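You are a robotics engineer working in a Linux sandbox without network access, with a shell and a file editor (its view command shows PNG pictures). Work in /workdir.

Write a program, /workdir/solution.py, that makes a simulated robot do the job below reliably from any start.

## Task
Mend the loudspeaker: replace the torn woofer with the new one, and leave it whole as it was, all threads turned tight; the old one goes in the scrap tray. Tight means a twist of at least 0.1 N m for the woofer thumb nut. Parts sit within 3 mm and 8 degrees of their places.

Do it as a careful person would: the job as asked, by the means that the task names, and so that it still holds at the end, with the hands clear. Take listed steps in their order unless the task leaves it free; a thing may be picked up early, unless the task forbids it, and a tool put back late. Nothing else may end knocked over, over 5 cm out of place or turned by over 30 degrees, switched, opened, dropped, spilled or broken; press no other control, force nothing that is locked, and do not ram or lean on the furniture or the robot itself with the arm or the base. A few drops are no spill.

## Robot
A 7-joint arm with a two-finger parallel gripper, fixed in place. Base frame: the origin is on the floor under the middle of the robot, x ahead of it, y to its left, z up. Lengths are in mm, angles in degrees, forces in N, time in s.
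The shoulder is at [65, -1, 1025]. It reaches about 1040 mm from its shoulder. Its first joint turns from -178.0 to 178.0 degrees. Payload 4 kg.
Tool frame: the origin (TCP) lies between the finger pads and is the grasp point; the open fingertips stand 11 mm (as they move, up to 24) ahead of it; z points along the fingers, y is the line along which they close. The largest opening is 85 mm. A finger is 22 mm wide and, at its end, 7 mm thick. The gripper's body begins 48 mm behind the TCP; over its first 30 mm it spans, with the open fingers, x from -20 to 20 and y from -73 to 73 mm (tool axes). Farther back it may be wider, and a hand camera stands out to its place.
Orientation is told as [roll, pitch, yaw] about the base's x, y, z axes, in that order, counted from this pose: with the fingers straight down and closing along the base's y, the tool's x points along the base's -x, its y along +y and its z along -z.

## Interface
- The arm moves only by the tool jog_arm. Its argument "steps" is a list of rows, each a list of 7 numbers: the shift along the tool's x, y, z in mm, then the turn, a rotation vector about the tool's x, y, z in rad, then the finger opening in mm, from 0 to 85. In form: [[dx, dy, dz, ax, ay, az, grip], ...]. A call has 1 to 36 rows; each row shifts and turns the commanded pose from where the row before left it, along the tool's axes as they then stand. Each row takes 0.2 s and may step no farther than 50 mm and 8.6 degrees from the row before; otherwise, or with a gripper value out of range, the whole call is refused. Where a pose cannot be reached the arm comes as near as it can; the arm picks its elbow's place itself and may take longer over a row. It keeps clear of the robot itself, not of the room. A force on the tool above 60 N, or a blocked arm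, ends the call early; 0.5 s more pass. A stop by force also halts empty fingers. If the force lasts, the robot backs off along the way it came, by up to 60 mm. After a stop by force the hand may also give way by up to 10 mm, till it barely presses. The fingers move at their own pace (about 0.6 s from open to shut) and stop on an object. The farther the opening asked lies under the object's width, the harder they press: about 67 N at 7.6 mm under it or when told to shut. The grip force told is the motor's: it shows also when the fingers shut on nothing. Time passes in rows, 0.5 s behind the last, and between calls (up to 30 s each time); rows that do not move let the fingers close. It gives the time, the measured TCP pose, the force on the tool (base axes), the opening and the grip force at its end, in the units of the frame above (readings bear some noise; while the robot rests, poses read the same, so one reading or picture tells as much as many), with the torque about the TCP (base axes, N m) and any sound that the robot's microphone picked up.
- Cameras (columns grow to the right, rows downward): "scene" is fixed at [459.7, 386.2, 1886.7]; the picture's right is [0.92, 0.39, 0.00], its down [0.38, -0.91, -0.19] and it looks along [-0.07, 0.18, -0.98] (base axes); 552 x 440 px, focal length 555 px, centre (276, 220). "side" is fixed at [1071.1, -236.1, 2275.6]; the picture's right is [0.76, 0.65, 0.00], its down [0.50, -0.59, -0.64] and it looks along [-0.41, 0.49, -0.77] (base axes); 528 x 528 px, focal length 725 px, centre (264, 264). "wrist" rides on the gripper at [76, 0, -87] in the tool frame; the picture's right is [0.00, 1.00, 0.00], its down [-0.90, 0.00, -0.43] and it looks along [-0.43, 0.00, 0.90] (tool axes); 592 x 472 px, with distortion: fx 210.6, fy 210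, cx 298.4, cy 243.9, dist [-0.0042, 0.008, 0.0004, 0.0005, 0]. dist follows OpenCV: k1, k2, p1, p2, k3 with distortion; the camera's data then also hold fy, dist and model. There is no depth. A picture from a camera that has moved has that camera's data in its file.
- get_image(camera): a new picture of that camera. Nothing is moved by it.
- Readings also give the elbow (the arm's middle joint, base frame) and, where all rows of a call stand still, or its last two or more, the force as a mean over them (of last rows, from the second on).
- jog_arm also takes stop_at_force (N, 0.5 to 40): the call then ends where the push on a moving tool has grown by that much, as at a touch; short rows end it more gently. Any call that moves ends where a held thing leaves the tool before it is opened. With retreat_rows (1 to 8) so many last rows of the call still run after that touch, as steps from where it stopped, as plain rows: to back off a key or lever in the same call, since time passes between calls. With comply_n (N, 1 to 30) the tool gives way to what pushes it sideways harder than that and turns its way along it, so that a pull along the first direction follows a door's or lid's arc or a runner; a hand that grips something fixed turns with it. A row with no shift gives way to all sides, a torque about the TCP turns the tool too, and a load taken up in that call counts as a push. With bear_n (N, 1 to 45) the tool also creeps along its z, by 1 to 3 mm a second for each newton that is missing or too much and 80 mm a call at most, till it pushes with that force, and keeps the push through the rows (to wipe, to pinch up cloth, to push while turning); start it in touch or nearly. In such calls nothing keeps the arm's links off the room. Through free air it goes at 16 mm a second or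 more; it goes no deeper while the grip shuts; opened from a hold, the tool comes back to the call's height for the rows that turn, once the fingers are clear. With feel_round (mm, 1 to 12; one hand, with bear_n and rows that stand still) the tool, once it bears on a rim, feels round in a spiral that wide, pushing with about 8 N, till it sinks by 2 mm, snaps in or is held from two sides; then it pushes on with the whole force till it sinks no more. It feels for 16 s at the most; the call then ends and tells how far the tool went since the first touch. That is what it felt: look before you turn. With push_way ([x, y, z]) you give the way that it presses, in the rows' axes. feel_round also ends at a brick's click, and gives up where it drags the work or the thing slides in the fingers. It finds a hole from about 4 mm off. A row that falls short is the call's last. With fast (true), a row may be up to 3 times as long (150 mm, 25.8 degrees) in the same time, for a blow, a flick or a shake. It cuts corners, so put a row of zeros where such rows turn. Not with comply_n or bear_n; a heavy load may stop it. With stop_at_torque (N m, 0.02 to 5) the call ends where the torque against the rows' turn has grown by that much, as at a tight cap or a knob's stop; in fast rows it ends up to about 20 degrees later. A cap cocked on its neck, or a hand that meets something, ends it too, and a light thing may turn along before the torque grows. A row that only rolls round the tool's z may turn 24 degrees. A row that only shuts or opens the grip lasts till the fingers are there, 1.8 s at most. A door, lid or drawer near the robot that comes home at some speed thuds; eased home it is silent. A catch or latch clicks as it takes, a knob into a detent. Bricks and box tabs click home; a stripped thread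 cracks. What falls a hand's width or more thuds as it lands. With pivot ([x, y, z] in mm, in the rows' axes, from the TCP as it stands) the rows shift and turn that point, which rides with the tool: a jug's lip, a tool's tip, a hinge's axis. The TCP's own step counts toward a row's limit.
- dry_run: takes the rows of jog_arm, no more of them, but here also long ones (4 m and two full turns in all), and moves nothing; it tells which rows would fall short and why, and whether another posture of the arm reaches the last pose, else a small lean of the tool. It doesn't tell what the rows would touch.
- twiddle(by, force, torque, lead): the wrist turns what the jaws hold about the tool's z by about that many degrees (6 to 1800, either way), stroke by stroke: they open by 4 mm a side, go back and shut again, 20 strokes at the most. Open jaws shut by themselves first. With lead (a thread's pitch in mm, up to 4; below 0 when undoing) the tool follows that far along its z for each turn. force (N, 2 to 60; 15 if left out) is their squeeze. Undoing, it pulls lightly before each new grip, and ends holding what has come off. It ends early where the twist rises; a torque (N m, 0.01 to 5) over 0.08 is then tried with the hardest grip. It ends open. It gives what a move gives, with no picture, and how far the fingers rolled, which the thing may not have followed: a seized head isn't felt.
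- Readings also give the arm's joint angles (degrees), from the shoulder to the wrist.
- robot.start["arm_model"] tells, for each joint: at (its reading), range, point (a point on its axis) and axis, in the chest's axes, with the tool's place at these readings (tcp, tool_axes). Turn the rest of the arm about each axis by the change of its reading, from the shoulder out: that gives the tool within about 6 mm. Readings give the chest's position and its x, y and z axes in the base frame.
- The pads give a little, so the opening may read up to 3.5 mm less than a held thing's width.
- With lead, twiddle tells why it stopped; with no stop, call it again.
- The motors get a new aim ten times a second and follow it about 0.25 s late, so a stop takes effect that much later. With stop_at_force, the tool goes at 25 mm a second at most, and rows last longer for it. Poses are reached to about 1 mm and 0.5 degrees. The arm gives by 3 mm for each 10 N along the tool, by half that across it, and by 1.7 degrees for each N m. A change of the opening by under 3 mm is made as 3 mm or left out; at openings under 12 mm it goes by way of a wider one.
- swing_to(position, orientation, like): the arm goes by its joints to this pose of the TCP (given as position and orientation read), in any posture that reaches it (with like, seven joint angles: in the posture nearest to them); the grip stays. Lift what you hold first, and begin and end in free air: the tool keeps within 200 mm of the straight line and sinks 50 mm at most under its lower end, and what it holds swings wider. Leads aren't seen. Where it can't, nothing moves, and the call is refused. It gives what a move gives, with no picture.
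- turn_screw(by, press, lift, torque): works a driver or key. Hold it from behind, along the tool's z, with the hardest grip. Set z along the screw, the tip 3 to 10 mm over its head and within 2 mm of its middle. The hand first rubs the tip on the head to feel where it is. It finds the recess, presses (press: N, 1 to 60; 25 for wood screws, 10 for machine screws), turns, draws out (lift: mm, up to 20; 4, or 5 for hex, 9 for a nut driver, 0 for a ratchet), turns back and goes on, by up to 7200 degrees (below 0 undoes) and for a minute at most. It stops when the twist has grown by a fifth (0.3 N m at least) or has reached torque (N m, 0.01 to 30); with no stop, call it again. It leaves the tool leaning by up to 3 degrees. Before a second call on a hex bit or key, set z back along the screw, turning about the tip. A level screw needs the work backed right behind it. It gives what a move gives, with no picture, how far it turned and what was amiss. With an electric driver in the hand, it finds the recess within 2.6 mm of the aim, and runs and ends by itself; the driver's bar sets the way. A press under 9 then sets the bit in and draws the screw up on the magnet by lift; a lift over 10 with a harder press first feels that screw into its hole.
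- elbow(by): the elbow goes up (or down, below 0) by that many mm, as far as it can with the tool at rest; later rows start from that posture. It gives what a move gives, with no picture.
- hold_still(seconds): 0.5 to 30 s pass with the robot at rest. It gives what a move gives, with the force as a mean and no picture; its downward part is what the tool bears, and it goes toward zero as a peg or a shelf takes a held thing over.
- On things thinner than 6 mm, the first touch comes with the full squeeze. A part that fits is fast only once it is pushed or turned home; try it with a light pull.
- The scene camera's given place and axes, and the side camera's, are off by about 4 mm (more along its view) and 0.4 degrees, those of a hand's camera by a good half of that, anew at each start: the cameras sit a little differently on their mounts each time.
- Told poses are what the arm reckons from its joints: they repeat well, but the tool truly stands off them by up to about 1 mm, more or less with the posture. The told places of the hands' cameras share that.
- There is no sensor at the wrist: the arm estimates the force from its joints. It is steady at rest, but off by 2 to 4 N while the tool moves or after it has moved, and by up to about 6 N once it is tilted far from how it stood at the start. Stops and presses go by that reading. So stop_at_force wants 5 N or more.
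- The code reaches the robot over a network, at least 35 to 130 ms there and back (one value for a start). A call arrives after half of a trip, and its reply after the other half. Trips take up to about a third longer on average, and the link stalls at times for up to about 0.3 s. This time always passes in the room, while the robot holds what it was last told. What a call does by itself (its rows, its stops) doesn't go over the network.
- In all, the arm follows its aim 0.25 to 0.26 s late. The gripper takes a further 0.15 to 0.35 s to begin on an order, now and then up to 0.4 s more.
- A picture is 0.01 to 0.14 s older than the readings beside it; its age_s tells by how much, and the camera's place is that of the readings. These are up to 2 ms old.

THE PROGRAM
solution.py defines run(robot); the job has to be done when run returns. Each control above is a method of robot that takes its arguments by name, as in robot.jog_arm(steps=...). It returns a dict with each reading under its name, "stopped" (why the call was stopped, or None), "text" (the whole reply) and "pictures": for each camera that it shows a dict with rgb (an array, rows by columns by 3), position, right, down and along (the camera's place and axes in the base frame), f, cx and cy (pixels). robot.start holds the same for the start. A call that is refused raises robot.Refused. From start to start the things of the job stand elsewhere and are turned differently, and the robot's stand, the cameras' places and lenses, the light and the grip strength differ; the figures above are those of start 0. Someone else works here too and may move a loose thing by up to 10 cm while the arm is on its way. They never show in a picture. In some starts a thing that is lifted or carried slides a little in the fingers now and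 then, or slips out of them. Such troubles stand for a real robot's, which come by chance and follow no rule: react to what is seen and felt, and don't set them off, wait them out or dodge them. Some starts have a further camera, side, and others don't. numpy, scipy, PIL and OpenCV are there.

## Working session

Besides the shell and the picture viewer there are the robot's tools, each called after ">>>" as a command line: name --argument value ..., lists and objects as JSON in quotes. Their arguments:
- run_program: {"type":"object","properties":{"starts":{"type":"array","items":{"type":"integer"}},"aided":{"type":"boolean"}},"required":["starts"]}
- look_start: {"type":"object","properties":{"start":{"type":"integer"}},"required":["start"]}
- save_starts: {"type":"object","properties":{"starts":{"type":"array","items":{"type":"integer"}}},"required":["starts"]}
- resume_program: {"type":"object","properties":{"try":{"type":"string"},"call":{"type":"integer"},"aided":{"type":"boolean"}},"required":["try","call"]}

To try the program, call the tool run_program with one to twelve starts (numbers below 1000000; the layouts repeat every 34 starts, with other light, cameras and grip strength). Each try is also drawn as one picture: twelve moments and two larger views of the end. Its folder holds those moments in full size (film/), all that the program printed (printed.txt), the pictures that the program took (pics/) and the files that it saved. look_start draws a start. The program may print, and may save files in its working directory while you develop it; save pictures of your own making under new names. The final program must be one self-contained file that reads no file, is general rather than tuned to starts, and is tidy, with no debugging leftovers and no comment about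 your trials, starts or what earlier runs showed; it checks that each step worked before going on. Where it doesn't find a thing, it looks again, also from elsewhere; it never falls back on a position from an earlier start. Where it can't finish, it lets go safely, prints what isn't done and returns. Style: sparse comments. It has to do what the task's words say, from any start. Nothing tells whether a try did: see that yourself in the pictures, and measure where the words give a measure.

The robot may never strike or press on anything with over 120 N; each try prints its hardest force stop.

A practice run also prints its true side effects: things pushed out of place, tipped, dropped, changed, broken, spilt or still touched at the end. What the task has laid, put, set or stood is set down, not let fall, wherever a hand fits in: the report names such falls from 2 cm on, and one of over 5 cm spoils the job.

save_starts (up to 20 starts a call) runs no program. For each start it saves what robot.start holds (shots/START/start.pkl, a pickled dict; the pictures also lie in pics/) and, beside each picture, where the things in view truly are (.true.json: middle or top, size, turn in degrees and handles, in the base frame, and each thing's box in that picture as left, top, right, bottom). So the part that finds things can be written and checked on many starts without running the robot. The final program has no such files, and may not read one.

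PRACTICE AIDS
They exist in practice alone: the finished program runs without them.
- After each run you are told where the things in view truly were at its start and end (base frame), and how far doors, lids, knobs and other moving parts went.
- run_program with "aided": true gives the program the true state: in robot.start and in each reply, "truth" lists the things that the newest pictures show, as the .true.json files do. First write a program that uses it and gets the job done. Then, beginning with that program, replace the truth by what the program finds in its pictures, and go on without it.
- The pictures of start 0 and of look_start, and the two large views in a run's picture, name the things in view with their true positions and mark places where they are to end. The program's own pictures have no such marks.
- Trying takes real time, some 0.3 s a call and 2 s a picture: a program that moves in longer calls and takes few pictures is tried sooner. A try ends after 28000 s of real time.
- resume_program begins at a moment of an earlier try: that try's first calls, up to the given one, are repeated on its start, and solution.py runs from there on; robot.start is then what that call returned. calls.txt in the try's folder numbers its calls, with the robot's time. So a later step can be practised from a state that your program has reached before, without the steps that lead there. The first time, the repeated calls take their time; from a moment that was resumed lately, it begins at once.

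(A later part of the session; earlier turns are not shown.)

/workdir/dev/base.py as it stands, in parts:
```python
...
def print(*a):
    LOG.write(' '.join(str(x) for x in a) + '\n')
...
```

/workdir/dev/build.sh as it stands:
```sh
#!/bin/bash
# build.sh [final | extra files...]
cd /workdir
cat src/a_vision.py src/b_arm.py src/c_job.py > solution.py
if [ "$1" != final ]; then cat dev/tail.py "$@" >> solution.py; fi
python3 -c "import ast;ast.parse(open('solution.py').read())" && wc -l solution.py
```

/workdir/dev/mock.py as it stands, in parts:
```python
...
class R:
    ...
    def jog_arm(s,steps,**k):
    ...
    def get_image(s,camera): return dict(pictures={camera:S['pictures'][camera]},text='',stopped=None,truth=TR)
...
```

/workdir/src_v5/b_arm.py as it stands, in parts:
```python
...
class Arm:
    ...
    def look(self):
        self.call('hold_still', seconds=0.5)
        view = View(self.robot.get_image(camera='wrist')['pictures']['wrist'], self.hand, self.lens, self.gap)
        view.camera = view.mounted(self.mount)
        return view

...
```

```bash
cd /workdir && python3 - <<'EOF'
import cv2,glob,numpy as np,re
def pics(s): return sorted(glob.glob(f'runs/025_start{s}/pics/*_wrist.png'))
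def calls(s): return [int(l.split()[0]) for l in open(f'runs/025_start{s}/calls.txt') if 'get_image' in l]
rows=[]
for s,want in ((1020,(150,183,193,228)),(1036,(571,588,594,618))):
    P=pics(s)[1:]; C=calls(s); print(len(P),len(C))
    ims=[]
    for w in want:
        im=cv2.resize(cv2.imread(P[C.index(w)]),None,fx=.68,fy=.68,interpolation=cv2.INTER_AREA); cv2.putText(im,f'{s} #{w}',(5,18),0,.6,(0,255,0),2); ims.append(im)
    rows.append(np.hstack(ims))
w=min(r.shape[1] for r in rows); cv2.imwrite('dev/ev.png',np.vstack([r[:,:w] for r in rows]))
EOF
sed -n '570,589p' runs/025_start1036/calls.txt | tr '\n' ';'
```

```text
65 65
63 63
570 1543.6 s hold_still;571 1543.7 s get_image;572 1545.4 s jog_arm;573 1547.2 s jog_arm;574 1549.0 s jog_arm;575 1552.2 s jog_arm;576 1554.4 s jog_arm;577 1556.6 s jog_arm;578 1558.9 s jog_arm;579 1560.9 s jog_arm;580 1562.5 s jog_arm;581 1563.3 s jog_arm;582 1566.8 s jog_arm;583 1568.0 s jog_arm;584 1569.0 s jog_arm;585 1570.0 s jog_arm;586 1573.5 s jog_arm;587 1574.7 s hold_still;588 1574.8 s get_image;589 1579.0 s jog_arm;
```

View /workdir/dev/ev.png

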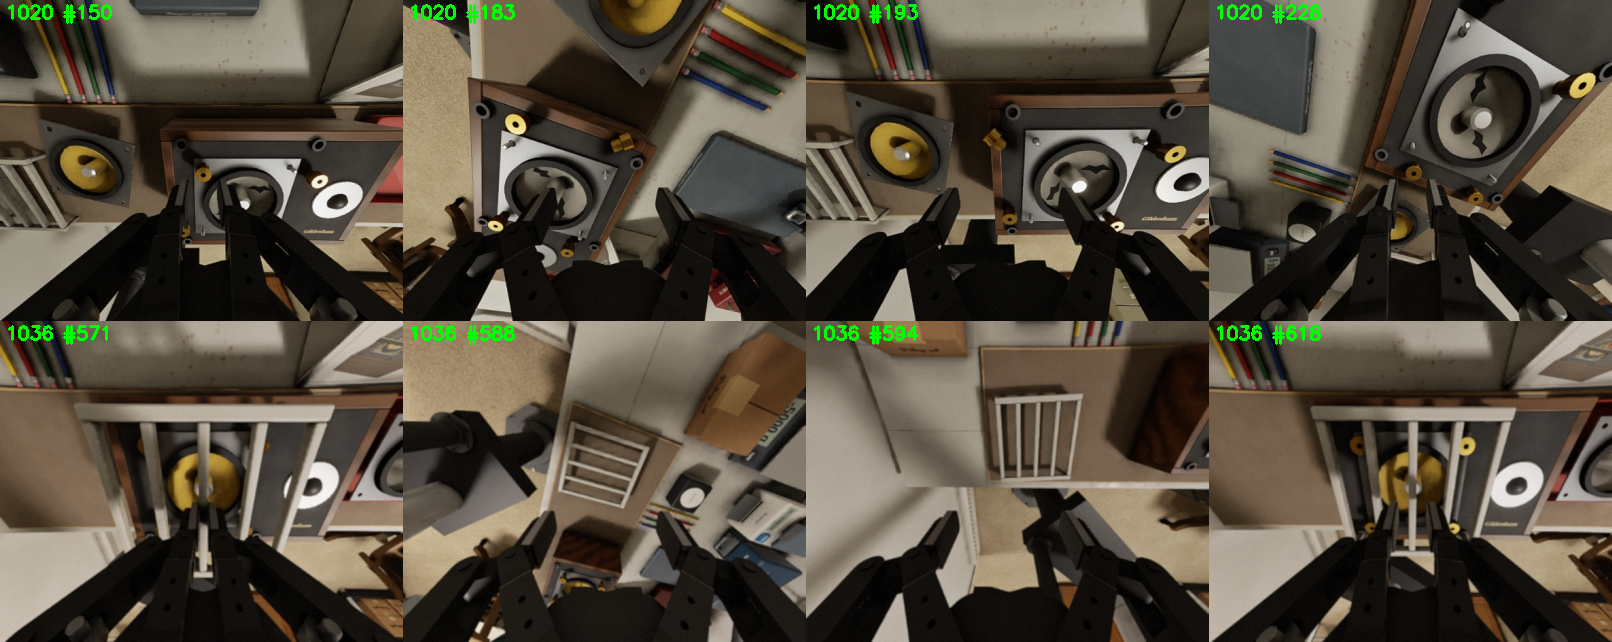

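```bash
cd /workdir && python3 - <<'EOF'
import glob
for d in sorted(glob.glob('runs/025_start*')):
    L=[l.split() for l in open(d+'/calls.txt') if l[0].isdigit()]
    g=[i for i,l in enumerate(L) if l[3]=='get_image']
    def seg(a,b): return ' '.join('%.1f'%(float(L[i][1])-float(L[i-1][1])) for i in range(a+1,b-1))
    print(d[-4:], seg(g[-2],g[-1]))
    if d.endswith('1036'): print('  first', seg(570,587))
EOF
sed -n '/> fit_guard/,$p' runs/024_start26/log.txt | tail -22 | cut -c1-250
```

```text
1020 1.1 1.0 3.0 2.1 2.3 1.6 1.2 0.8 1.0
1023 1.1 1.1 1.8 2.8 2.3 2.3 1.6 1.3 1.6 1.1
1026 1.2 1.0 1.7 2.9 2.2 2.1 1.6 1.2 0.8 0.8
1028 1.2 1.0 2.9 2.2 2.1 1.6 1.1 0.7 0.8
1031 1.1 1.0 1.8 1.8 1.8 1.8 3.1 2.2 2.2 1.6 2.0 0.8 0.8
1034 1.1 1.0 1.9 2.8 2.2 2.1 1.7 1.2 1.5 1.0
1036 1.1 1.0 2.9 2.2 2.2 1.6 1.3 0.8 0.8
  first 1.7 1.8 1.8 3.2 2.2 2.2 2.3 2.0 1.6 0.8 3.5 1.2 1.0 1.0 3.5
1038 1.3 1.1 1.8 2.9 2.2 2.2 1.6 1.3 1.0 0.9
1040 1.1 0.9 2.9 2.2 2.2 1.5 1.2 0.7 1.5
1045 1.1 0.9 1.8 3.0 2.2 2.2 2.1 1.6 1.3 0.8 0.7
1050 1.1 1.0 2.9 2.2 2.1 1.6 1.0 0.8 0.8
1053 1.1 0.9 1.8 1.7 1.8 1.7 1.8 3.1 2.2 1.6 1.1 0.7 0.9
     fit 1 views 248 (0.1 3.7 27.9 y0.0 t-0.3,0.2) q0.54 
     fit 1 views 248 (-37.9 -0.2 28.1 y0.1 t-0.3,0.3) q0.53 
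     fit 1 views 248 (38.2 0.2 27.5 y0.2 t0.0,0.3) q0.60 
   = check_grip  -> 0.25  held (0.1 -0.4 -44.3 y0.1 t-0.4,-0.2)
  #670 jog 3  t1748 (-0.5 0.3 50.7 y-0.0 t0.6,0.2) F [-0.6, 0.7, 1.2] Tz 0.08 gap 7.7 69.1 j7 -22.0 ez1352 
  #671 jog 2  t1749 (-0.5 0.4 51.1 y-0.0 t0.6,0.2) F [-0.6, 0.8, 1.2] Tz 0.08 gap 7.7 68.3 j7 -22.0 ez1352 
  #672 jog 6  t1751 (0.2 -0.3 51.5 y-0.0 t0.6,0.2) F [-0.2, 0.4, 0.3] Tz -0.01 gap 7.7 68.6 j7 -21.8 ez1354 
  #673 jog 12 stop_at_force=7.00 t1753 (0.5 -0.1 45.9 y-0.0 t0.3,0.1) F [0.3, 0.5, 1.9] Tz 0.07 gap 7.7 68.7 j7 -22.1 ez1351 ["stopped in row 11: the force on the tool changed by as much as was asked; the commanded pose now lies on the row's line, as
   = seat (0.0 0.0 0.0 y0.0 t0.0,-0.0) 5.00 0 -> None  
  #674 jog 8 bear_n=20 t1756 (0.2 0.4 45.7 y-0.0 t0.3,0.1) F [-2.4, -2.6, 20.3] Tz 0.09 gap 7.7 68.3 j7 -22.1 ez1350 
  #675 jog 8 bear_n=33 t1758 (0.1 0.7 45.4 y-0.1 t0.3,-0.1) F [-4.0, -5.0, 32.2] Tz 0.04 gap 7.7 68.5 j7 -22.2 ez1351 
  #676 jog 8 bear_n=45 t1760 (0.1 -0.1 44.6 y-0.1 t0.4,-0.2) F [-7.1, -7.2, 43.7] Tz 0.07 gap 7.7 69.5 j7 -22.3 ez1352 ['heard: snap']
  #677 jog 5 bear_n=2 t1761 (0.1 -0.1 44.6 y-0.1 t0.4,-0.0) F [-1.7, -0.3, 0.6] Tz 0.08 gap 7.7 68.3 j7 -22.0 ez1351 
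  #678 jog 1  t1763 (0.1 -0.1 44.6 y-0.1 t0.4,-0.0) F [0.0, 0.7, 1.2] Tz 0.12 gap 26.4 0.0 j7 -22.0 ez1351 
  #679 jog 1  t1763 (0.7 -0.3 79.3 y-0.1 t0.5,-0.0) F [-0.8, -0.5, 0.5] Tz 0.03 gap 26.4 0.0 j7 -19.4 ez1365 
  #680 jog 1  t1764 (0.2 -0.2 79.1 y-0.1 t0.1,0.3) F [-1.3, 0.2, 0.1] Tz -0.01 gap 26.4 0.0 j7 -19.2 ez1363 
  #681 hol 0 seconds=0.50 t1765 (0.2 -0.3 79.1 y-0.1 t0.1,0.3) F [-1.2, 0.2, 0.1] Tz -0.01 gap 26.4 0.0 j7 -19.2 ez1363 
  #682 PIC wrist
     truth new(1,0,-19)/0 nut(-52,-52,13)/0 nut(-52,53,13)/0 nut(52,-52,13)/0 nut(52,52,13)/0 spe(1,0,19)/0 tor(305,15,-65)/0 scr(305,14,-88)/0
     fit 1 views 248 (0.0 0.1 -0.0 y-0.0 t-0.0,0.0) q0.80 
   = locate (-125.6 -484.3 -814.0 y44.8 t-0.0,-0.0) -> None  seen (0.0 0.1 -0.0 y-0.0 t-0.0,0.0)
   = bring guard (-401.3 -54.2 -105.0 y179.8 t-0.2,-3.3) (-401.3 -54.2 -105.0 y179.8 t-0.2,-3.3) <function Job.fit_guard.<locals>.deliver 3 -> (0.0 0.1 -0.0 y-0.0 t-0.0,0.0)  
```

```bash
cd /workdir && cat > solution.py <<'EOF'
def run(robot):
    print(robot.start['text'][:700])
    r = robot.get_image(camera='wrist')
    for t in r.get('truth') or []:
        if 'guard' in t['name'] or 'new' in t['name'] or 'loud' in t['name']:
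            print({k: v for k, v in t.items() if k != 'box'})
    r = robot.jog_arm(steps=[[0, 0, -1, 0, 0, 0, 0]] * 14)
    print(r['text'][:600])
EOF
```

```text
(no output)
```

>>> resume_program --try "025_start1036" --call 579 --aided true

```text
start 1036: the program ran to its end; ended at 1565 s after 2 calls; force stops 0; side effects: spk guard is still touched; picture: runs/026_start1036/film.png
truly, at the start (base frame, mm): new woofer middle [256.0, 355.0, 790.0], turned 117.0 degrees; woofer thumb nut middle [358.0, 255.0, 872.0], turned -45.0 degrees; woofer thumb nut middle [431.0, 328.0, 872.0], turned -45.0 degrees; woofer thumb nut middle [431.0, 181.0, 872.0], turned -45.0 degrees; woofer thumb nut middle [505.0, 255.0, 872.0], turned -45.0 degrees; speaker guard middle [431.0, 255.0, 878.0], turned -45.0 degrees; torn woofer middle [431.0, 255.0, 840.0], turned -45.0 degrees; scrap tray top [658.0, 50.0, 763.0], turned -45.0 degrees; loudspeaker middle [460.0, 226.0, 816.0], turned -45.0 degrees; repair board middle [428.0, 230.0, 754.0], turned -45.0 degrees
truly, at the end (base frame, mm): new woofer middle [432.0, 256.0, 840.0], turned 135.0 degrees; woofer thumb nut middle [359.0, 256.0, 872.0], turned 142.0 degrees; woofer thumb nut middle [432.0, 330.0, 872.0], turned 165.0 degrees; woofer thumb nut middle [432.0, 183.0, 872.0], turned 148.0 degrees; woofer thumb nut middle [506.0, 256.0, 872.0], turned 158.0 degrees; speaker guard middle [459.0, 230.0, 878.0], turned -45.0 degrees; torn woofer middle [657.0, 51.0, 794.0], turned -45.0 degrees; scrap tray top [658.0, 50.0, 763.0], turned -45.0 degrees; loudspeaker middle [460.0, 228.0, 816.0], turned -45.0 degrees; repair board middle [428.0, 230.0, 754.0], turned -45.0 degrees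; scrap tray middle [658.0, 50.0, 771.0], turned -45.0 degrees; pencil middle [435.0, 541.0, 753.0], turned -45.0 degrees; pencil middle [418.0, 558.0, 753.0], turned -45.0 degrees; speaker leaflet middle [816.0, 144.0, 893.0], turned -45.0 degrees; pencil middle [401.0, 575.0, 753.0], turned -45.0 degrees; pencil middle [384.0, 592.0, 753.0], turned -45.0 degrees
truly, parts that move: heavy stapler lever turns from 0 (shut) to 32 (open) degrees: -0 at the start, -0 to -0 on the way, -0 at the end; label printer print key slides from 0 (shut) to 3 (open) mm: -0 at the start, -0 to -0 on the way, -0 at the end; postal scale tare key slides from 0 (shut) to 3 (open) mm: -0 at the start, -0 to -0 on the way, -0 at the end; postal scale power key slides from 0 (shut) to 3 (open) mm: -0 at the start, -0 to -0 on the way, -0 at the end; hole punch lever turns from 0 (shut) to 34 (open) degrees: -0 at the start, -0 to -0 on the way, -0 at the end; adding machine one key slides from 0 (shut) to 3 (open) mm: -0 at the start, -0 to -0 on the way, -0 at the end; adding machine two key slides from 0 (shut) to 3 (open) mm: -0 at the start, -0 to -0 on the way, -0 at the end; adding machine three key slides from 0 (shut) to 3 (open) mm: -0 at the start, -0 to -0 on the way, -0 at the end
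time_s: 1560.9
position: [459.0, 230.4, 909.5]
orientation: [0.7, 0.8, -134.6]
force: [-10.5, -7.4, 46.4]
ft_torque: [0.23, 0.18, -0.05]
finger_gap: 8.0
finger_force: 42.9
joint angles: [-2.3, 38.8, -52.8, 95.2, 34.9, 62.9, -15.3]
elbow: [318.9, -18.0, 1356.1]
joints allow a turn about the tool's z of: [250.0, -220.0]
chest position: [-0.9, -0.5, 1024.8]
chest axes: [[1.0, 0.0, 0.0009], [0.0, 1.0, 0.0005], [-0.0009, -0.0005, 1.0]]
{'name': 'new woofer', 'centre': [432.0, 256.0, 840.0], 'size': [126.0, 126.0, 62.0], 'yaw': 135.0, 'tilt': 0, 'foot_top_z': [809.0, 871.0]}
{'name': 'speaker guard', 'centre': [459.0, 230.0, 878.0], 'size': [162.0, 170.0, 38.0], 'yaw': -45.0, 'tilt': 0, 'foot_top_z': [859.0, 897.0]}
{'name': 'loudspeaker', 'centre': [460.0, 228.0, 816.0], 'size': [280.0, 190.0, 115.0], 'yaw': -45.0, 'tilt': 0, 'foot_top_z': [759.0, 874.0]}
time_s: 1564.5
position: [459.1, 230.5, 909.4]
orientation: [0.5, 0.8, -134.6]
force: [-3.8, -2.3, 18.1]
ft_torque: [0.37, -0.11, -0.01]
finger_gap: 8.0
finger_force: 42.5
joint angles: [-2.4, 38.7, -52.8, 95.2, 34.6, 62.8, -15.1]
elbow: [319.0, -19.1, 1356.0]
joints allow a turn about the tool's z of: [250.0, -220.0]
chest position: [-0.3, -0.3, 1024.8]
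chest axes: [[1.0, 0.0, 0.0003], [0.0, 1.0, 0.0002], [-0.0003, -0.0002, 1.0]]
```

```bash
cd /workdir && dev/build.sh final && md5sum solution.py final_v5.py && wc -l solution.py && grep -n "def check_grip" -A70 src/c_job.py
```

```text
1068 solution.py
db6bbe16725c85ed563b0b5fec27e8c6  solution.py
db6bbe16725c85ed563b0b5fec27e8c6  final_v5.py
1068 solution.py
276:    def check_grip(self):
277-        """Measures how the part sits in the fingers; gives how far it has shifted there."""
278-        view = self.arm.look()
279-        leeway = (1, 4, 1e-3, 1e-3, 1e-3, 1e-3) if self.part is THE_NUT else (0.5, 4, 3, 3, 0.5, 2)
280-        shifts = [(0, 0), (0, -6), (0, 6)] + [(-38, 0), (38, 0)] * (self.part is THE_GUARD)
281-        starts = [view.hand @ self.held @ pose(*shift) for shift in shifts]
282-        T, share = max((fit([view], self.part.model, T, leeway, 8) for T in starts), key=lambda f: f[1])
283-        if share < 0.35:
284-            raise Trouble(f'the {self.part.name} sits askew in the fingers')
285-        before, self.held = self.held, between(view.hand, T)
286-        return apart(before, self.held)
287-
288-    def holding_at(self, T):
289-        return T @ np.linalg.inv(self.held)
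290-
291-    def carry(self, *way, step=30.0):
292-        for hand in map(self.holding_at, way):
293-            if slant(hand) > MOST_LEAN:
294-                raise Trouble('the hand would have to lean too far')
295-            self.arm.move(self.arm.within_reach(hand), step=step)
296-
297-    def haul(self, place):
298-        """Lifts the held part clear of the speaker and takes it over the place."""
299-        T, top = self.arm.aim @ self.held, SPEAKER_TOP + self.part.lift
300-        if self.part is THE_NUT:
301-            place = pose(*place[:3, 3], parts(T)[3])
302-            top += 14 * (apart(T, at_height(place, T[2, 3])) > 45)
303-        step = 10 if self.part is THE_NUT else 30
304-        self.carry(at_height(T, top + slant(T) * (slant(T) > 8)), at_height(place, top), step=step)
305-        return place
306-
307-    def height(self):
308-        """Of the held part over the speaker's top."""
309-        return self.local(self.arm.hand @ self.held)[2]
310-
311-    def release(self):
312-        arm = self.arm
313-        self.seen, arm.holding = arm.hand @ self.held, None
314-        arm.fingers(self.part.opening)
315-        with suppress(Trouble):
316-            arm.move(arm.within_reach(arm.aim @ pose(z=34)))
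317-
318-    def set_down(self, place, doubt=9.0):
319-        """Lets go of the part where it touches down; not if it meets something well above the place."""
320-        arm = self.arm
321-        goal = arm.within_reach(self.holding_at(place))
322-        if arm.touch(shifted(goal, z=doubt), 12, 5) and self.height() > self.local(place)[2] + doubt + 2:
323-            return False
324-        arm.touch(shifted(goal, z=-doubt - 4))
325-        self.release()
326-        return True
327-
328-    @contextmanager
329-    def attempt(self):
330-        """Notes what goes wrong within it, and leaves the hand empty."""
331-        self.trouble = None
332-        try:
333-            yield
334-        except Trouble as trouble:
335-            self.trouble = trouble
336-            if isinstance(trouble, Dropped):
337-                self.seen = self.arm.hand @ self.held
338-                self.arm.fingers(self.part.opening)
339-        if self.arm.holding:
340-            self.put_back()
341-
342-    def put_back(self):
343-        arm = self.arm
344-        with suppress(Trouble):
345-            if self.set_down(self.haul(self.home)):
346-                return
```

```bash
cd /workdir && cat dev/build.sh && ls runs | tail -12 && ls dev
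```

```text
#!/bin/bash
# build.sh [final | extra files...]
cd /workdir
cat src/a_vision.py src/b_arm.py src/c_job.py > solution.py
if [ "$1" != final ]; then cat dev/tail.py "$@" >> solution.py; fi
python3 -c "import ast;ast.parse(open('solution.py').read())" && wc -l solution.py
025_start1023
025_start1026
025_start1028
025_start1031
025_start1034
025_start1036
025_start1038
025_start1040
025_start1045
025_start1050
025_start1053
026_start1036
base.py
build.sh
cal1.py
dg.py
ev.png
fails.py
fit0.py
inj.py
lib.py
mock.py
mont.py
mount7.pkl
t_arm.py
t_coarse.py
t_fall.py
t_fine.py
t_gdim.py
t_hand.py
t_nut.py
t_nut2.py
t_tray.py
t_x.py
tail.py
vis.py
x1.py
x2.py
x3.py
x4.py
x5.py
x6.py
x7.py
```

```bash
cd /workdir && sed -n 1,275p src/c_job.py
```

```text
# ---------------------------------------------------------------- the job

# period: the turn after which it looks the same; grip: the TCP's height in its frame;
# lift: its height over the speaker when carried; leaning: the most at which it can be taken as it lies
Part = namedtuple('Part', 'name model period grip width opening lift leaning', defaults=[0] * 5)
THE_GUARD = Part('guard', GUARD, 180, 45, 8, 26, 28, 65)
OLD_WOOFER = Part('old woofer', FLANGE, 90, 19, 22, 38, 75, 25)
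NEW_WOOFER = Part('new woofer', np.vstack([FLANGE, CONE]), 90, 19, 22, 38, 75, 25)
THE_NUT = Part('nut', NUT, 0, 32, 17.2, 26, 20, 22)
THE_TRAY = Part('tray', TRAY, 90)
THE_SPEAKER = Part('loudspeaker', SPEAKER, 360)

SPEAKER_TOP = 859.0
BOARD, TRAY_FLOOR, MAGNET, PLUG = -100.0, -96.0, 50.0, 3.0
FLANGE_TOP, SOCKET_TOP, THREAD_START, STUD_TOP = 3.0, 5.0, 9.0, 16.0
CABINET_MIDDLE, CABINET_HALF, SPARE_PLACE = np.array([(40, 0), (140, 95), (130, -55)])
CLEAR = 95.0
PITCH, STROKE, TIGHT = 0.8, 300.0, (0.25, 0.17)
LEAD = PITCH * STROKE / 360


class Job:
    def __init__(self, robot):
        self.robot, self.arm = robot, Arm(robot)
        self.speaker = self.guard = self.new_woofer = None
        self.nuts = {c: pose(STUD * c[0], STUD * c[1], FLANGE_TOP) for c in CORNERS}
        # the part being moved: where it was last seen, where it can be put back, how it sits in the hand
        self.part = self.seen = self.home = self.held = None
        self.trouble = None

    def at(self, x=0.0, y=0.0, z=0.0, yaw=0.0):
        return self.speaker @ pose(x, y, z, yaw)

    def local(self, T):
        return between(self.speaker, T)[:3, 3]

    def nearest_stud(self, T):
        return self.at(*np.copysign(STUD, self.local(T)[:2]))

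    def on_stud(self, T):
        return self.part is THE_NUT and apart(at_height(T, SPEAKER_TOP), self.nearest_stud(T)) < 7

    def on_bench(self, T):
        return self.local(T)[2] < BOARD / 4

    def go(self, goal, grip=None):
        """Takes the hand up, across and down."""
        arm = self.arm
        if apart(arm.aim, goal) < 20 and slant(between(arm.aim, goal)) < 8:
            return arm.move(goal, grip)
        top = max(SPEAKER_TOP + CLEAR, goal[2, 3])
        arm.rise(top)
        arm.move(arm.within_reach(at_height(goal, top)), grip)
        if goal[2, 3] < top and arm.touch(goal, 15, 10):
            arm.rise(top)
            raise Trouble('something is in the way of the hand')

    def view_from(self, x, y, z, yaw=0.0, back=25):
        arm = self.arm
        if arm.holding:
            z, back = max(z, CLEAR), 70
        self.go(arm.within_reach(self.at(x, y, z, yaw) @ pose(y=-back)), None if arm.holding else 85)
        view = arm.look()
        if arm.holding:
            view.hide(apply(view.hand @ self.held, self.part.model[:, :3]))
        return view

    # ------------------------------------------------------------ finding things

    def find_speaker(self):
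        arm, whole = self.arm, np.vstack([GUARD, PANEL, TWEETER])
        views = [View(p) for name, p in self.robot.start['pictures'].items() if name != 'wrist']
        for bearing in wrap(arm.bearing(arm.hand) + np.array([-50, 50, -100, 100, 0, 0])):
            places = grid([*arm.shoulder[:2], SPEAKER_TOP], 850, 6)
            found = []
            for view in views:
                uv = view.project(places)
                seen = places[((uv > 0) & (uv < view.clear.shape[::-1])).all(1)]
                found += [fit([view], whole, T, reach=4) for T in
                          search([view], whole, [pose(yaw=a) for a in range(0, 360, 6)], seen, 3.5, 4)]
            self.speaker, share = max(found, key=lambda f: f[1])
            with suppress(Trouble):
                if share > 0.5:
                    arm.swing(arm.bearing(self.speaker), parts(self.speaker)[3])
                    view = self.view_from(0, 0, 190)
                    turns = [pose(yaw=parts(self.speaker)[3] + a) for a in (-4, 0, 4, 180)]
                    T = search([view], whole, turns, grid(self.speaker[:3, 3], 110, 3), 3)[0]
                    T, share = fit([view], whole, T, FREE)
                    self.speaker = pose(*T[:2, 3], SPEAKER_TOP, parts(T)[3])
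                    if share > 0.45 and self.calibrate(np.vstack([GUARD, TWEETER]), 95, 70):
                        return
            with suppress(Trouble):
                arm.rise(arm.shoulder[2] + 95)
                arm.swing(bearing, bearing - 90)
            views = [arm.look(), View(self.robot.get_image(camera='scene')['pictures']['scene'])]
        raise Trouble('the loudspeaker was not found')

    def calibrate(self, model, height, turn):
        """Measures the speaker and the wrist camera's mount together, from three sides."""
        views = [self.view_from(0, 0, height, yaw) for yaw in (turn, -turn, 0)]
        mount = self.arm.mount.copy()
        speaker, share = fit(views, model, self.speaker, reach=10, mount=mount)
        if share > 0.55:
            self.speaker, self.arm.mount = speaker, mount
        return share > 0.55

    def track_speaker(self):
        for _ in range(2):
            speaker, share = fit([self.view_from(0, 0, 75)], SPEAKER, self.speaker, reach=6)
            if share > 0.45:
                self.speaker = speaker
                return
            self.speaker = self.find(THE_SPEAKER, self.speaker)

    def spot(self, part, views, near, radius):
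        """The best match for a part that stands about level, at the height of near."""
        turns = [pose(yaw=a) for a in range(0, part.period, 4)]
        leeway = (50, 50, 5, 2, 2, 20) if part is THE_GUARD else LEVEL
        starts = [near] + search(views, part.model, turns, grid(near[:3, 3], radius, 4), 3, 5)
        found = [fit(views, part.model, T, leeway, 8) for T in starts]
        return max(found, key=lambda f: f[1] + 0.03 * (apart(f[0], near) < 8))

    def spot_fallen(self, part, views, near, radius):
        tilts = [(t * np.cos(a), t * np.sin(a)) for t in range(0, 75, 12)
                 for a in np.linspace(0, 2 * np.pi, max(t // 3, 1), endpoint=False)]
        leaning = [pose(yaw=parts(near)[3] + a, tilt=t) @ pose(z=-part.model[0, 2])
                   for a in range(-45, 45, 9) for t in tilts]
        on_side = [pose(yaw=a) @ pose(tilt=(56, 0)) for a in range(0, 360, 6)]
        centre = [*near[:2, 3], SPEAKER_TOP]
        starts = search(views, part.model, leaning, grid(centre, radius, 9, range(-72, 72, 12)), 6, 25)
        if part is not THE_GUARD:
            starts += search(views, part.model, on_side, grid(centre, radius, 4, (BOARD + 54, 52)), 3, 12)
        found = [fit(views, part.model, T, FREE, 10) for T in starts]
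        found = [f for f in found if apply(f[0], part.model[:, :3])[:, 2].min() > SPEAKER_TOP + BOARD - 15]
        return max(found + [self.spot(part, views, near, radius)], key=lambda f: f[1])

    def spot_nut(self, part, views, near, radius):
        for view in views:
            for T in self.nuts.values():
                view.hide(apply(self.speaker @ T, np.vstack(NUT_BODY) * [1.2, 1.2, 1.05]))
            view.hide(apply(self.new_woofer, ring(0, 0, 9, 49, 24)[:, :3]))
        places = grid([*self.local(near)[:2], 0], radius, 3)
        places[(np.abs(places[:, :2] - CABINET_MIDDLE) > CABINET_HALF).any(1), 2] = BOARD
        return fit_loose_nut(views, apply(self.speaker, places))

    def find(self, part, near, radius=130, fallen=False):
        """Looks for the part from two or three sides, and again from elsewhere if it does not show."""
        spot = self.spot_nut if part is THE_NUT else self.spot_fallen if fallen else self.spot
        x, y, z = self.local(near)
        height = 60 if part is THE_NUT else 160 if fallen else max(z + 110, 45)
        sides = (110, -110, 0) if fallen or part is THE_NUT else (0, 80)
        stations = [(near, 0), (near, 50), (near, 100)]
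        if part is THE_NUT:
            outside = CABINET_MIDDLE + np.copysign(CABINET_HALF + 40, (x, y) - CABINET_MIDDLE)
            stations[2:] = (self.at(x, outside[1]), 0), (self.at(outside[0], y), 0)
        for T, higher in stations:
            views = [self.view_from(*self.local(T)[:2], height + higher, yaw) for yaw in sides]
            T, share = spot(part, views, T, radius + higher / 2)
            if share > 0.4:
                return T
        raise Trouble(f'the {part.name} was not found')

    def facing(self, T):
        """Of the poses in which the part looks the same, the one that suits the fingers best."""
        yaw = parts(between(self.speaker, T))[3]
        if self.part is not THE_NUT:
            return T @ pose(yaw=wrap(yaw, self.part.period) - yaw)
        x, y, _ = self.local(T) - self.local(self.nearest_stud(T))
        return self.at(*self.local(T), 0 if self.on_stud(T) else wrap(np.degrees(np.arctan2(-x, y)), 180))

    def locate(self, grasp):
        """Brings the hand over the part, wherever it has got to."""
        arm, part, failures = self.arm, self.part, 0
        lost = fallen = self.trouble is not None
        for _ in range(12):
            if lost:
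                try:
                    self.seen = self.find(part, self.seen, fallen=fallen)
                except Trouble:
                    self.seen = self.find(part, self.seen, fallen=True)
            T, toppled = self.facing(self.seen), slant(self.seen) > part.leaning
            astray = part is THE_NUT and (self.on_bench(T) or toppled and failures % 2)
            if astray and self.on_bench(T) and self.on_bench(self.new_woofer):
                raise Trouble('a nut lies on the bench')
            with self.attempt():
                if astray:
                    self.retrieve()
                elif toppled:
                    self.stand_up(failures // 2 % 4)
                else:
                    self.go(arm.within_reach(T @ grasp @ pose(z=34)), part.opening)
            failures = failures + 1 if self.trouble else 0
            if astray or toppled or self.trouble:
                lost = fallen = True
                continue
            now, share = fit([arm.look()], part.model, T)
            if share > 0.4:
                self.seen, lost = now, False
                if apart(T, now) < 4:
                    return
            elif lost:
                return
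            else:
                lost = True
        raise Trouble(f'the {part.name} cannot be got at')

    # ------------------------------------------------------------ handling things

    def close_on(self, goal, doubt=0.0):
        arm, part = self.arm, self.part
        self.go(goal @ pose(z=20), part.opening + 3 * doubt)
        arm.trim(0.6)
        if not arm.touch(goal, 12, 4) or apart(arm.hand, goal) < 4:
            arm.fingers(10 if part is THE_NUT else 0)
            if abs(arm.gap - part.width) < 3 + doubt:
                arm.holding, self.held = arm.gap, between(arm.hand, self.seen)
                return
            arm.fingers(part.opening)
        arm.move(goal @ pose(z=34))
        raise Trouble(f'the {part.name} could not be gripped')

    def take(self, grasp):
        arm = self.arm
        if self.on_stud(self.seen):
            return self.undo()
        self.seen = self.facing(self.seen)
        propped = self.part is THE_GUARD and slant(self.seen) > 8
        self.close_on(self.seen @ grasp @ pose(z=8 * propped))
        self.held[0, 3] = 0
        start = arm.aim
        if arm.touch(shifted(start, z=20), 40, 2.5):
            arm.move(start)
            self.release()
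            raise Trouble(f'the {self.part.name} is stuck')

    def retrieve(self):
        """Takes a nut, whichever way up, from beside a stud or the cabinet and puts it where there is room."""
        middle = self.local(self.seen @ pose(z=11))
        away = (middle - self.local(self.nearest_stud(self.seen)))[:2]
        if self.on_bench(self.seen):
            beyond = np.abs(middle[:2] - CABINET_MIDDLE) - CABINET_HALF
            away = np.sign(middle[:2] - CABINET_MIDDLE) * (beyond == beyond.max())
            middle[:2] += away * max(16 - beyond.max(), 0)
        self.seen = self.at(*middle - (0, 0, 9), np.degrees(np.arctan2(-away[0], away[1])))
        grasps = [self.seen @ pose(z=9, tilt=(lean, 0)) @ pose(z=19) for lean in range(-15, 35, 5)]
        self.close_on(next((T for T in grasps if self.arm.slack(T) > 15), grasps[-1]), 3)
        self.set_down(self.haul(self.at(*SPARE_PLACE)))

    def stand_up(self, skip):
        """Takes a part that lies on its side or head and sets it down upright, or else handier."""
        arm, part, T = self.arm, self.part, self.seen
        middle, reach = (15, 19) if part is THE_NUT else (PLUG, 15)
        tilt, outward = slant(T), arm.bearing(self.home) - 90
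        heading = np.degrees(np.arctan2(-T[0, 2], T[1, 2])) if tilt < 160 else outward - 100
        centre = pose(*apply(T, [0, 0, middle]), heading)
        self.seen = centre @ pose(tilt=(-tilt, 0)) @ pose(z=-middle)
        grasps = [centre @ pose(tilt=(-lean, 0)) @ pose(z=reach + lean / 10, yaw=flip)
                  for lean, flip in ((32, 0), (22, 0), (12, 0), (0, 0), (0, 180))[skip:]]
        places = [pose(*self.home[:3, 3], outward + a) for a in (55, -55, 30, -30, 75, -75, 0)]
        if part is THE_NUT:
            places += [pose(*self.at(*SPARE_PLACE, 9)[:3, 3], outward + a) @ pose(tilt=(-90, 0)) @ pose(z=-middle)
                       for a in (-100, 100, -120, 120, -70, 70, 0)]
        plans = ((grasp, place) for grasp in grasps if arm.reaches(grasp @ pose(z=34))
                 for place in places if arm.reaches(place @ between(self.seen, grasp)))
        grasp, place = next(plans, (None, None))
        if grasp is None:
            raise Trouble(f'the {part.name} cannot be stood up')
        self.go(grasp @ pose(z=34), part.opening)
        self.close_on(grasp)
        top = SPEAKER_TOP + part.lift + 30
        self.carry(at_height(arm.aim @ self.held, top), at_height(place, top))
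        self.set_down(place)
```

```bash
cd /workdir && sed -n 346,700p src/c_job.py
```

```text
                return
        with suppress(Trouble):
            if arm.holding:
                arm.touch(shifted(arm.aim, z=-200), 10, 5)
        self.release()

    def seat(self, place, rim, bottom):
        """Lowers the held part into or over its counterpart, which it meets at the height rim."""
        arm, place = self.arm, self.haul(place)
        for _ in range(3):
            if self.check_grip() > 1.5 and self.part is THE_NUT:
                break
            if self.part.lift > rim + 30:
                arm.touch(self.holding_at(shifted(place, z=rim + 12)), 15, 5)
                self.check_grip()
            self.carry(shifted(place, z=rim + 2), step=10)
            arm.trim()
            arm.touch(self.holding_at(shifted(place, z=bottom - 4)), step=1.0)
            if self.height() > bottom + 2.5:
                arm.bear(8, feel_round=4)
            if self.height() < bottom + 2.5:
                return
            arm.move(shifted(arm.aim, z=rim + 5 - self.height()), step=5)
        raise Trouble(f'the {self.part.name} does not go into place')

    def bring(self, part, T, home, deliver, tolerance, grasp=None):
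        """Takes the part from T, delivers it and looks whether it is there; starts over if it is not."""
        self.part, self.seen, self.home, self.trouble = part, T, home, None
        grasp = pose(z=part.grip) if grasp is None else grasp
        self.locate(grasp)
        for _ in range(7):
            with self.attempt():
                self.take(grasp)
                self.seen = place = deliver()
            cause = self.trouble
            self.locate(grasp)
            if cause is None and apart(self.seen, place) < tolerance:
                return self.seen
        raise Trouble(cause or f'the {part.name} does not stay in place')

    # ------------------------------------------------------------ threads

    def around_nut(self, z, roll, tolerance=0.6):
        """Puts the open fingers around the nut on its stud, with the last joint at roll."""
        arm = self.arm
        arm.fingers(25)
        arm.move(pose(*self.nearest_stud(arm.hand)[:2, 3], SPEAKER_TOP + z, parts(arm.hand)[3] + roll - arm.roll))
        arm.trim(tolerance)

    def undo(self):
        """Turns the nut in strokes, each ended by a light pull, until it comes along."""
        arm, z, pull = self.arm, 36.5, 3.5
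        self.around_nut(z + 20, -STROKE / 2, 2)
        self.around_nut(z, -STROKE / 2)
        for stroke in range(18):
            start, lift = self.local(arm.hand)[2], LEAD * (stroke < 8)
            arm.stroke(STROKE, 13 if stroke % 10 else 9, lift, after=pull)
            if abs(arm.gap - THE_NUT.width) > 3:
                break
            if self.local(arm.hand)[2] - start > lift + 0.55 * pull:
                arm.aim = at_height(arm.aim, arm.hand[2, 3])
                arm.holding, self.held = arm.gap, pose(z=THREAD_START - start - lift)
                return
            arm.stroke(-STROKE, 25, z - start, before=-pull)
            z += lift
        arm.fingers(25)
        raise Trouble('a nut does not come off')

    def tighten(self):
        """Runs the seated nut down with a light grip, then turns it until it twice takes the full twist."""
        arm, z = self.arm, THREAD_START + THE_NUT.grip
        arm.holding = None
        stopped = arm.stroke(-STROKE / 2 - arm.roll, 15, -1, stop_at_torque=0.4)
        self.around_nut(z, STROKE / 2)
        for _ in range(8):
            start = self.local(arm.hand)[2]
            if stopped or arm.stroke(-STROKE, 15, -LEAD, stop_at_torque=0.4):
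                break
            z = max(z - LEAD, 37)
            arm.stroke(STROKE, 25, z - start + LEAD)
        held = 0
        for torque in np.linspace(*TIGHT, 9).tolist():
            if not held:
                self.around_nut(38, 0)
            reply = arm.call('twiddle', by=90 if held else 720, lead=PITCH, torque=torque)
            arm.grip = 26
            held = held + 1 if 'rose to the torque' in reply['text'] else 0
            if held == 2:
                return
        raise Trouble('a nut does not get tight')

    # ------------------------------------------------------------ the steps

    def remove_guard(self):
        self.new_woofer = self.find(NEW_WOOFER, self.at(-220, 0, BOARD + MAGNET), 170)
        x, y, _ = self.local(self.new_woofer)
        x = min(-390, x - 81 - np.sqrt(max(115 ** 2 - max(y - 30, 0) ** 2, 0)))

        def deliver():
            for place in (self.at(max(x - dx, -580), -55, BOARD - 4.5) for dx in (0, 60, 120)):
                self.haul(self.at(-195) if self.local(self.arm.hand)[0] > -195 else place)
                self.carry(at_height(place, SPEAKER_TOP - 25))
                if self.set_down(place):
                    return place
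            raise Trouble('there is no room for the guard')

        self.guard = self.bring(THE_GUARD, self.speaker, self.at(x, -55, BOARD - 4.5), deliver, 60)
        if not self.calibrate(SPEAKER, 75, 120):
            self.track_speaker()

    def move_nut(self, corner, deliver, tolerance):
        self.track_speaker()
        T = self.speaker @ self.nuts.pop(corner)
        T = self.bring(THE_NUT, T, self.at(79 * corner[0], 42 * corner[1]), deliver, tolerance)
        self.nuts[corner] = between(self.speaker, T)

    def remove_nut(self, corner):
        """A nut that rolls away once it is off is fetched when it is needed, with the bench clearer."""
        off = False

        def deliver():
            nonlocal off
            off = True
            if not self.set_down(self.haul(self.home), 5):
                raise Trouble('there is no room for a nut')
            return self.home

        try:
            self.move_nut(corner, deliver, 6)
        except Trouble:
            if not off:
                raise
            self.nuts[corner] = between(self.speaker, self.seen)

    def scrap_woofer(self):
        arm = self.arm
        tray = self.find(THE_TRAY, self.at(290, 0, TRAY_FLOOR))
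        toward_tray = wrap(arm.bearing(tray) - 90 - parts(self.speaker)[3])
        for lean in range(0, 29, 4):
            grasp = pose(z=PLUG, yaw=toward_tray) @ pose(tilt=(lean, 0)) @ pose(z=OLD_WOOFER.grip - PLUG)
            if arm.slack(self.at(*self.local(tray)[:2], OLD_WOOFER.lift) @ grasp) > 25:
                break

        def inside():
            return self.at(*self.local(tray)[:2], TRAY_FLOOR + MAGNET)

        def deliver():
            nonlocal tray
            for _ in range(3):
                done = self.set_down(self.haul(inside()))
                if not done:
                    self.haul(arm.aim @ self.held)
                tray = self.find(THE_TRAY, tray)
                if done:
                    return inside()
            raise Trouble('there is no room in the tray')

        try:
            self.bring(OLD_WOOFER, self.speaker, inside(), deliver, 50, grasp)
        except Trouble:
            if apart(self.seen, inside()) > 65:
                raise
            print('The old woofer lies in the tray, but could not be stood upright there.')

    def fit_woofer(self):
        def deliver():
            self.seat(self.speaker, STUD_TOP, 0)
            self.release()
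            return self.speaker

        self.track_speaker()
        self.new_woofer = self.find(NEW_WOOFER, self.new_woofer)
        self.new_woofer = self.bring(NEW_WOOFER, self.new_woofer, self.at(-210, 0, BOARD + MAGNET), deliver, 3)

    def fit_nut(self, corner):
        def deliver():
            stud = self.at(STUD * corner[0], STUD * corner[1])
            self.seat(stud, STUD_TOP, THREAD_START)
            self.tighten()
            return shifted(stud, z=FLANGE_TOP)

        self.move_nut(corner, deliver, 3)

    def fit_guard(self):
        arm = self.arm

        def deliver():
            arm.snapped = False
            self.seat(self.speaker, SOCKET_TOP, 0)
            for force in (20, 33, 45):
                if not arm.snapped:
                    arm.bear(force, 8)
            if not arm.snapped:
                arm.move(shifted(arm.aim, z=-3), step=0.5)
            arm.bear(2, 5)
            if not arm.snapped:
                raise Trouble('the guard does not snap in')
            self.release()
            return self.speaker

        self.track_speaker()
        self.guard = self.find(THE_GUARD, self.guard)
        self.bring(THE_GUARD, self.guard, self.guard, deliver, 3)

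    def steps(self):
        order = [(-1, -1), (1, 1), (-1, 1), (1, -1)]
        return ([('finding the loudspeaker', self.find_speaker), ('taking the guard off', self.remove_guard)]
                + [(f'undoing nut {i}', partial(self.remove_nut, c)) for i, c in enumerate(order, 1)]
                + [('scrapping the old woofer', self.scrap_woofer), ('fitting the new woofer', self.fit_woofer)]
                + [(f'tightening nut {i}', partial(self.fit_nut, c)) for i, c in enumerate(order, 1)]
                + [('fitting the guard', self.fit_guard)])


def run(robot):
    job = Job(robot)
    steps = job.steps()
    for i, (_, step) in enumerate(steps):
        try:
            step()
        except Trouble as trouble:
            print(f'Stopped, {trouble}. Not done:', ', '.join(name for name, _ in steps[i:]))
            break
    else:
        print('The loudspeaker is mended.')
    with suppress(Trouble):
        job.arm.rise(SPEAKER_TOP + 150)
```

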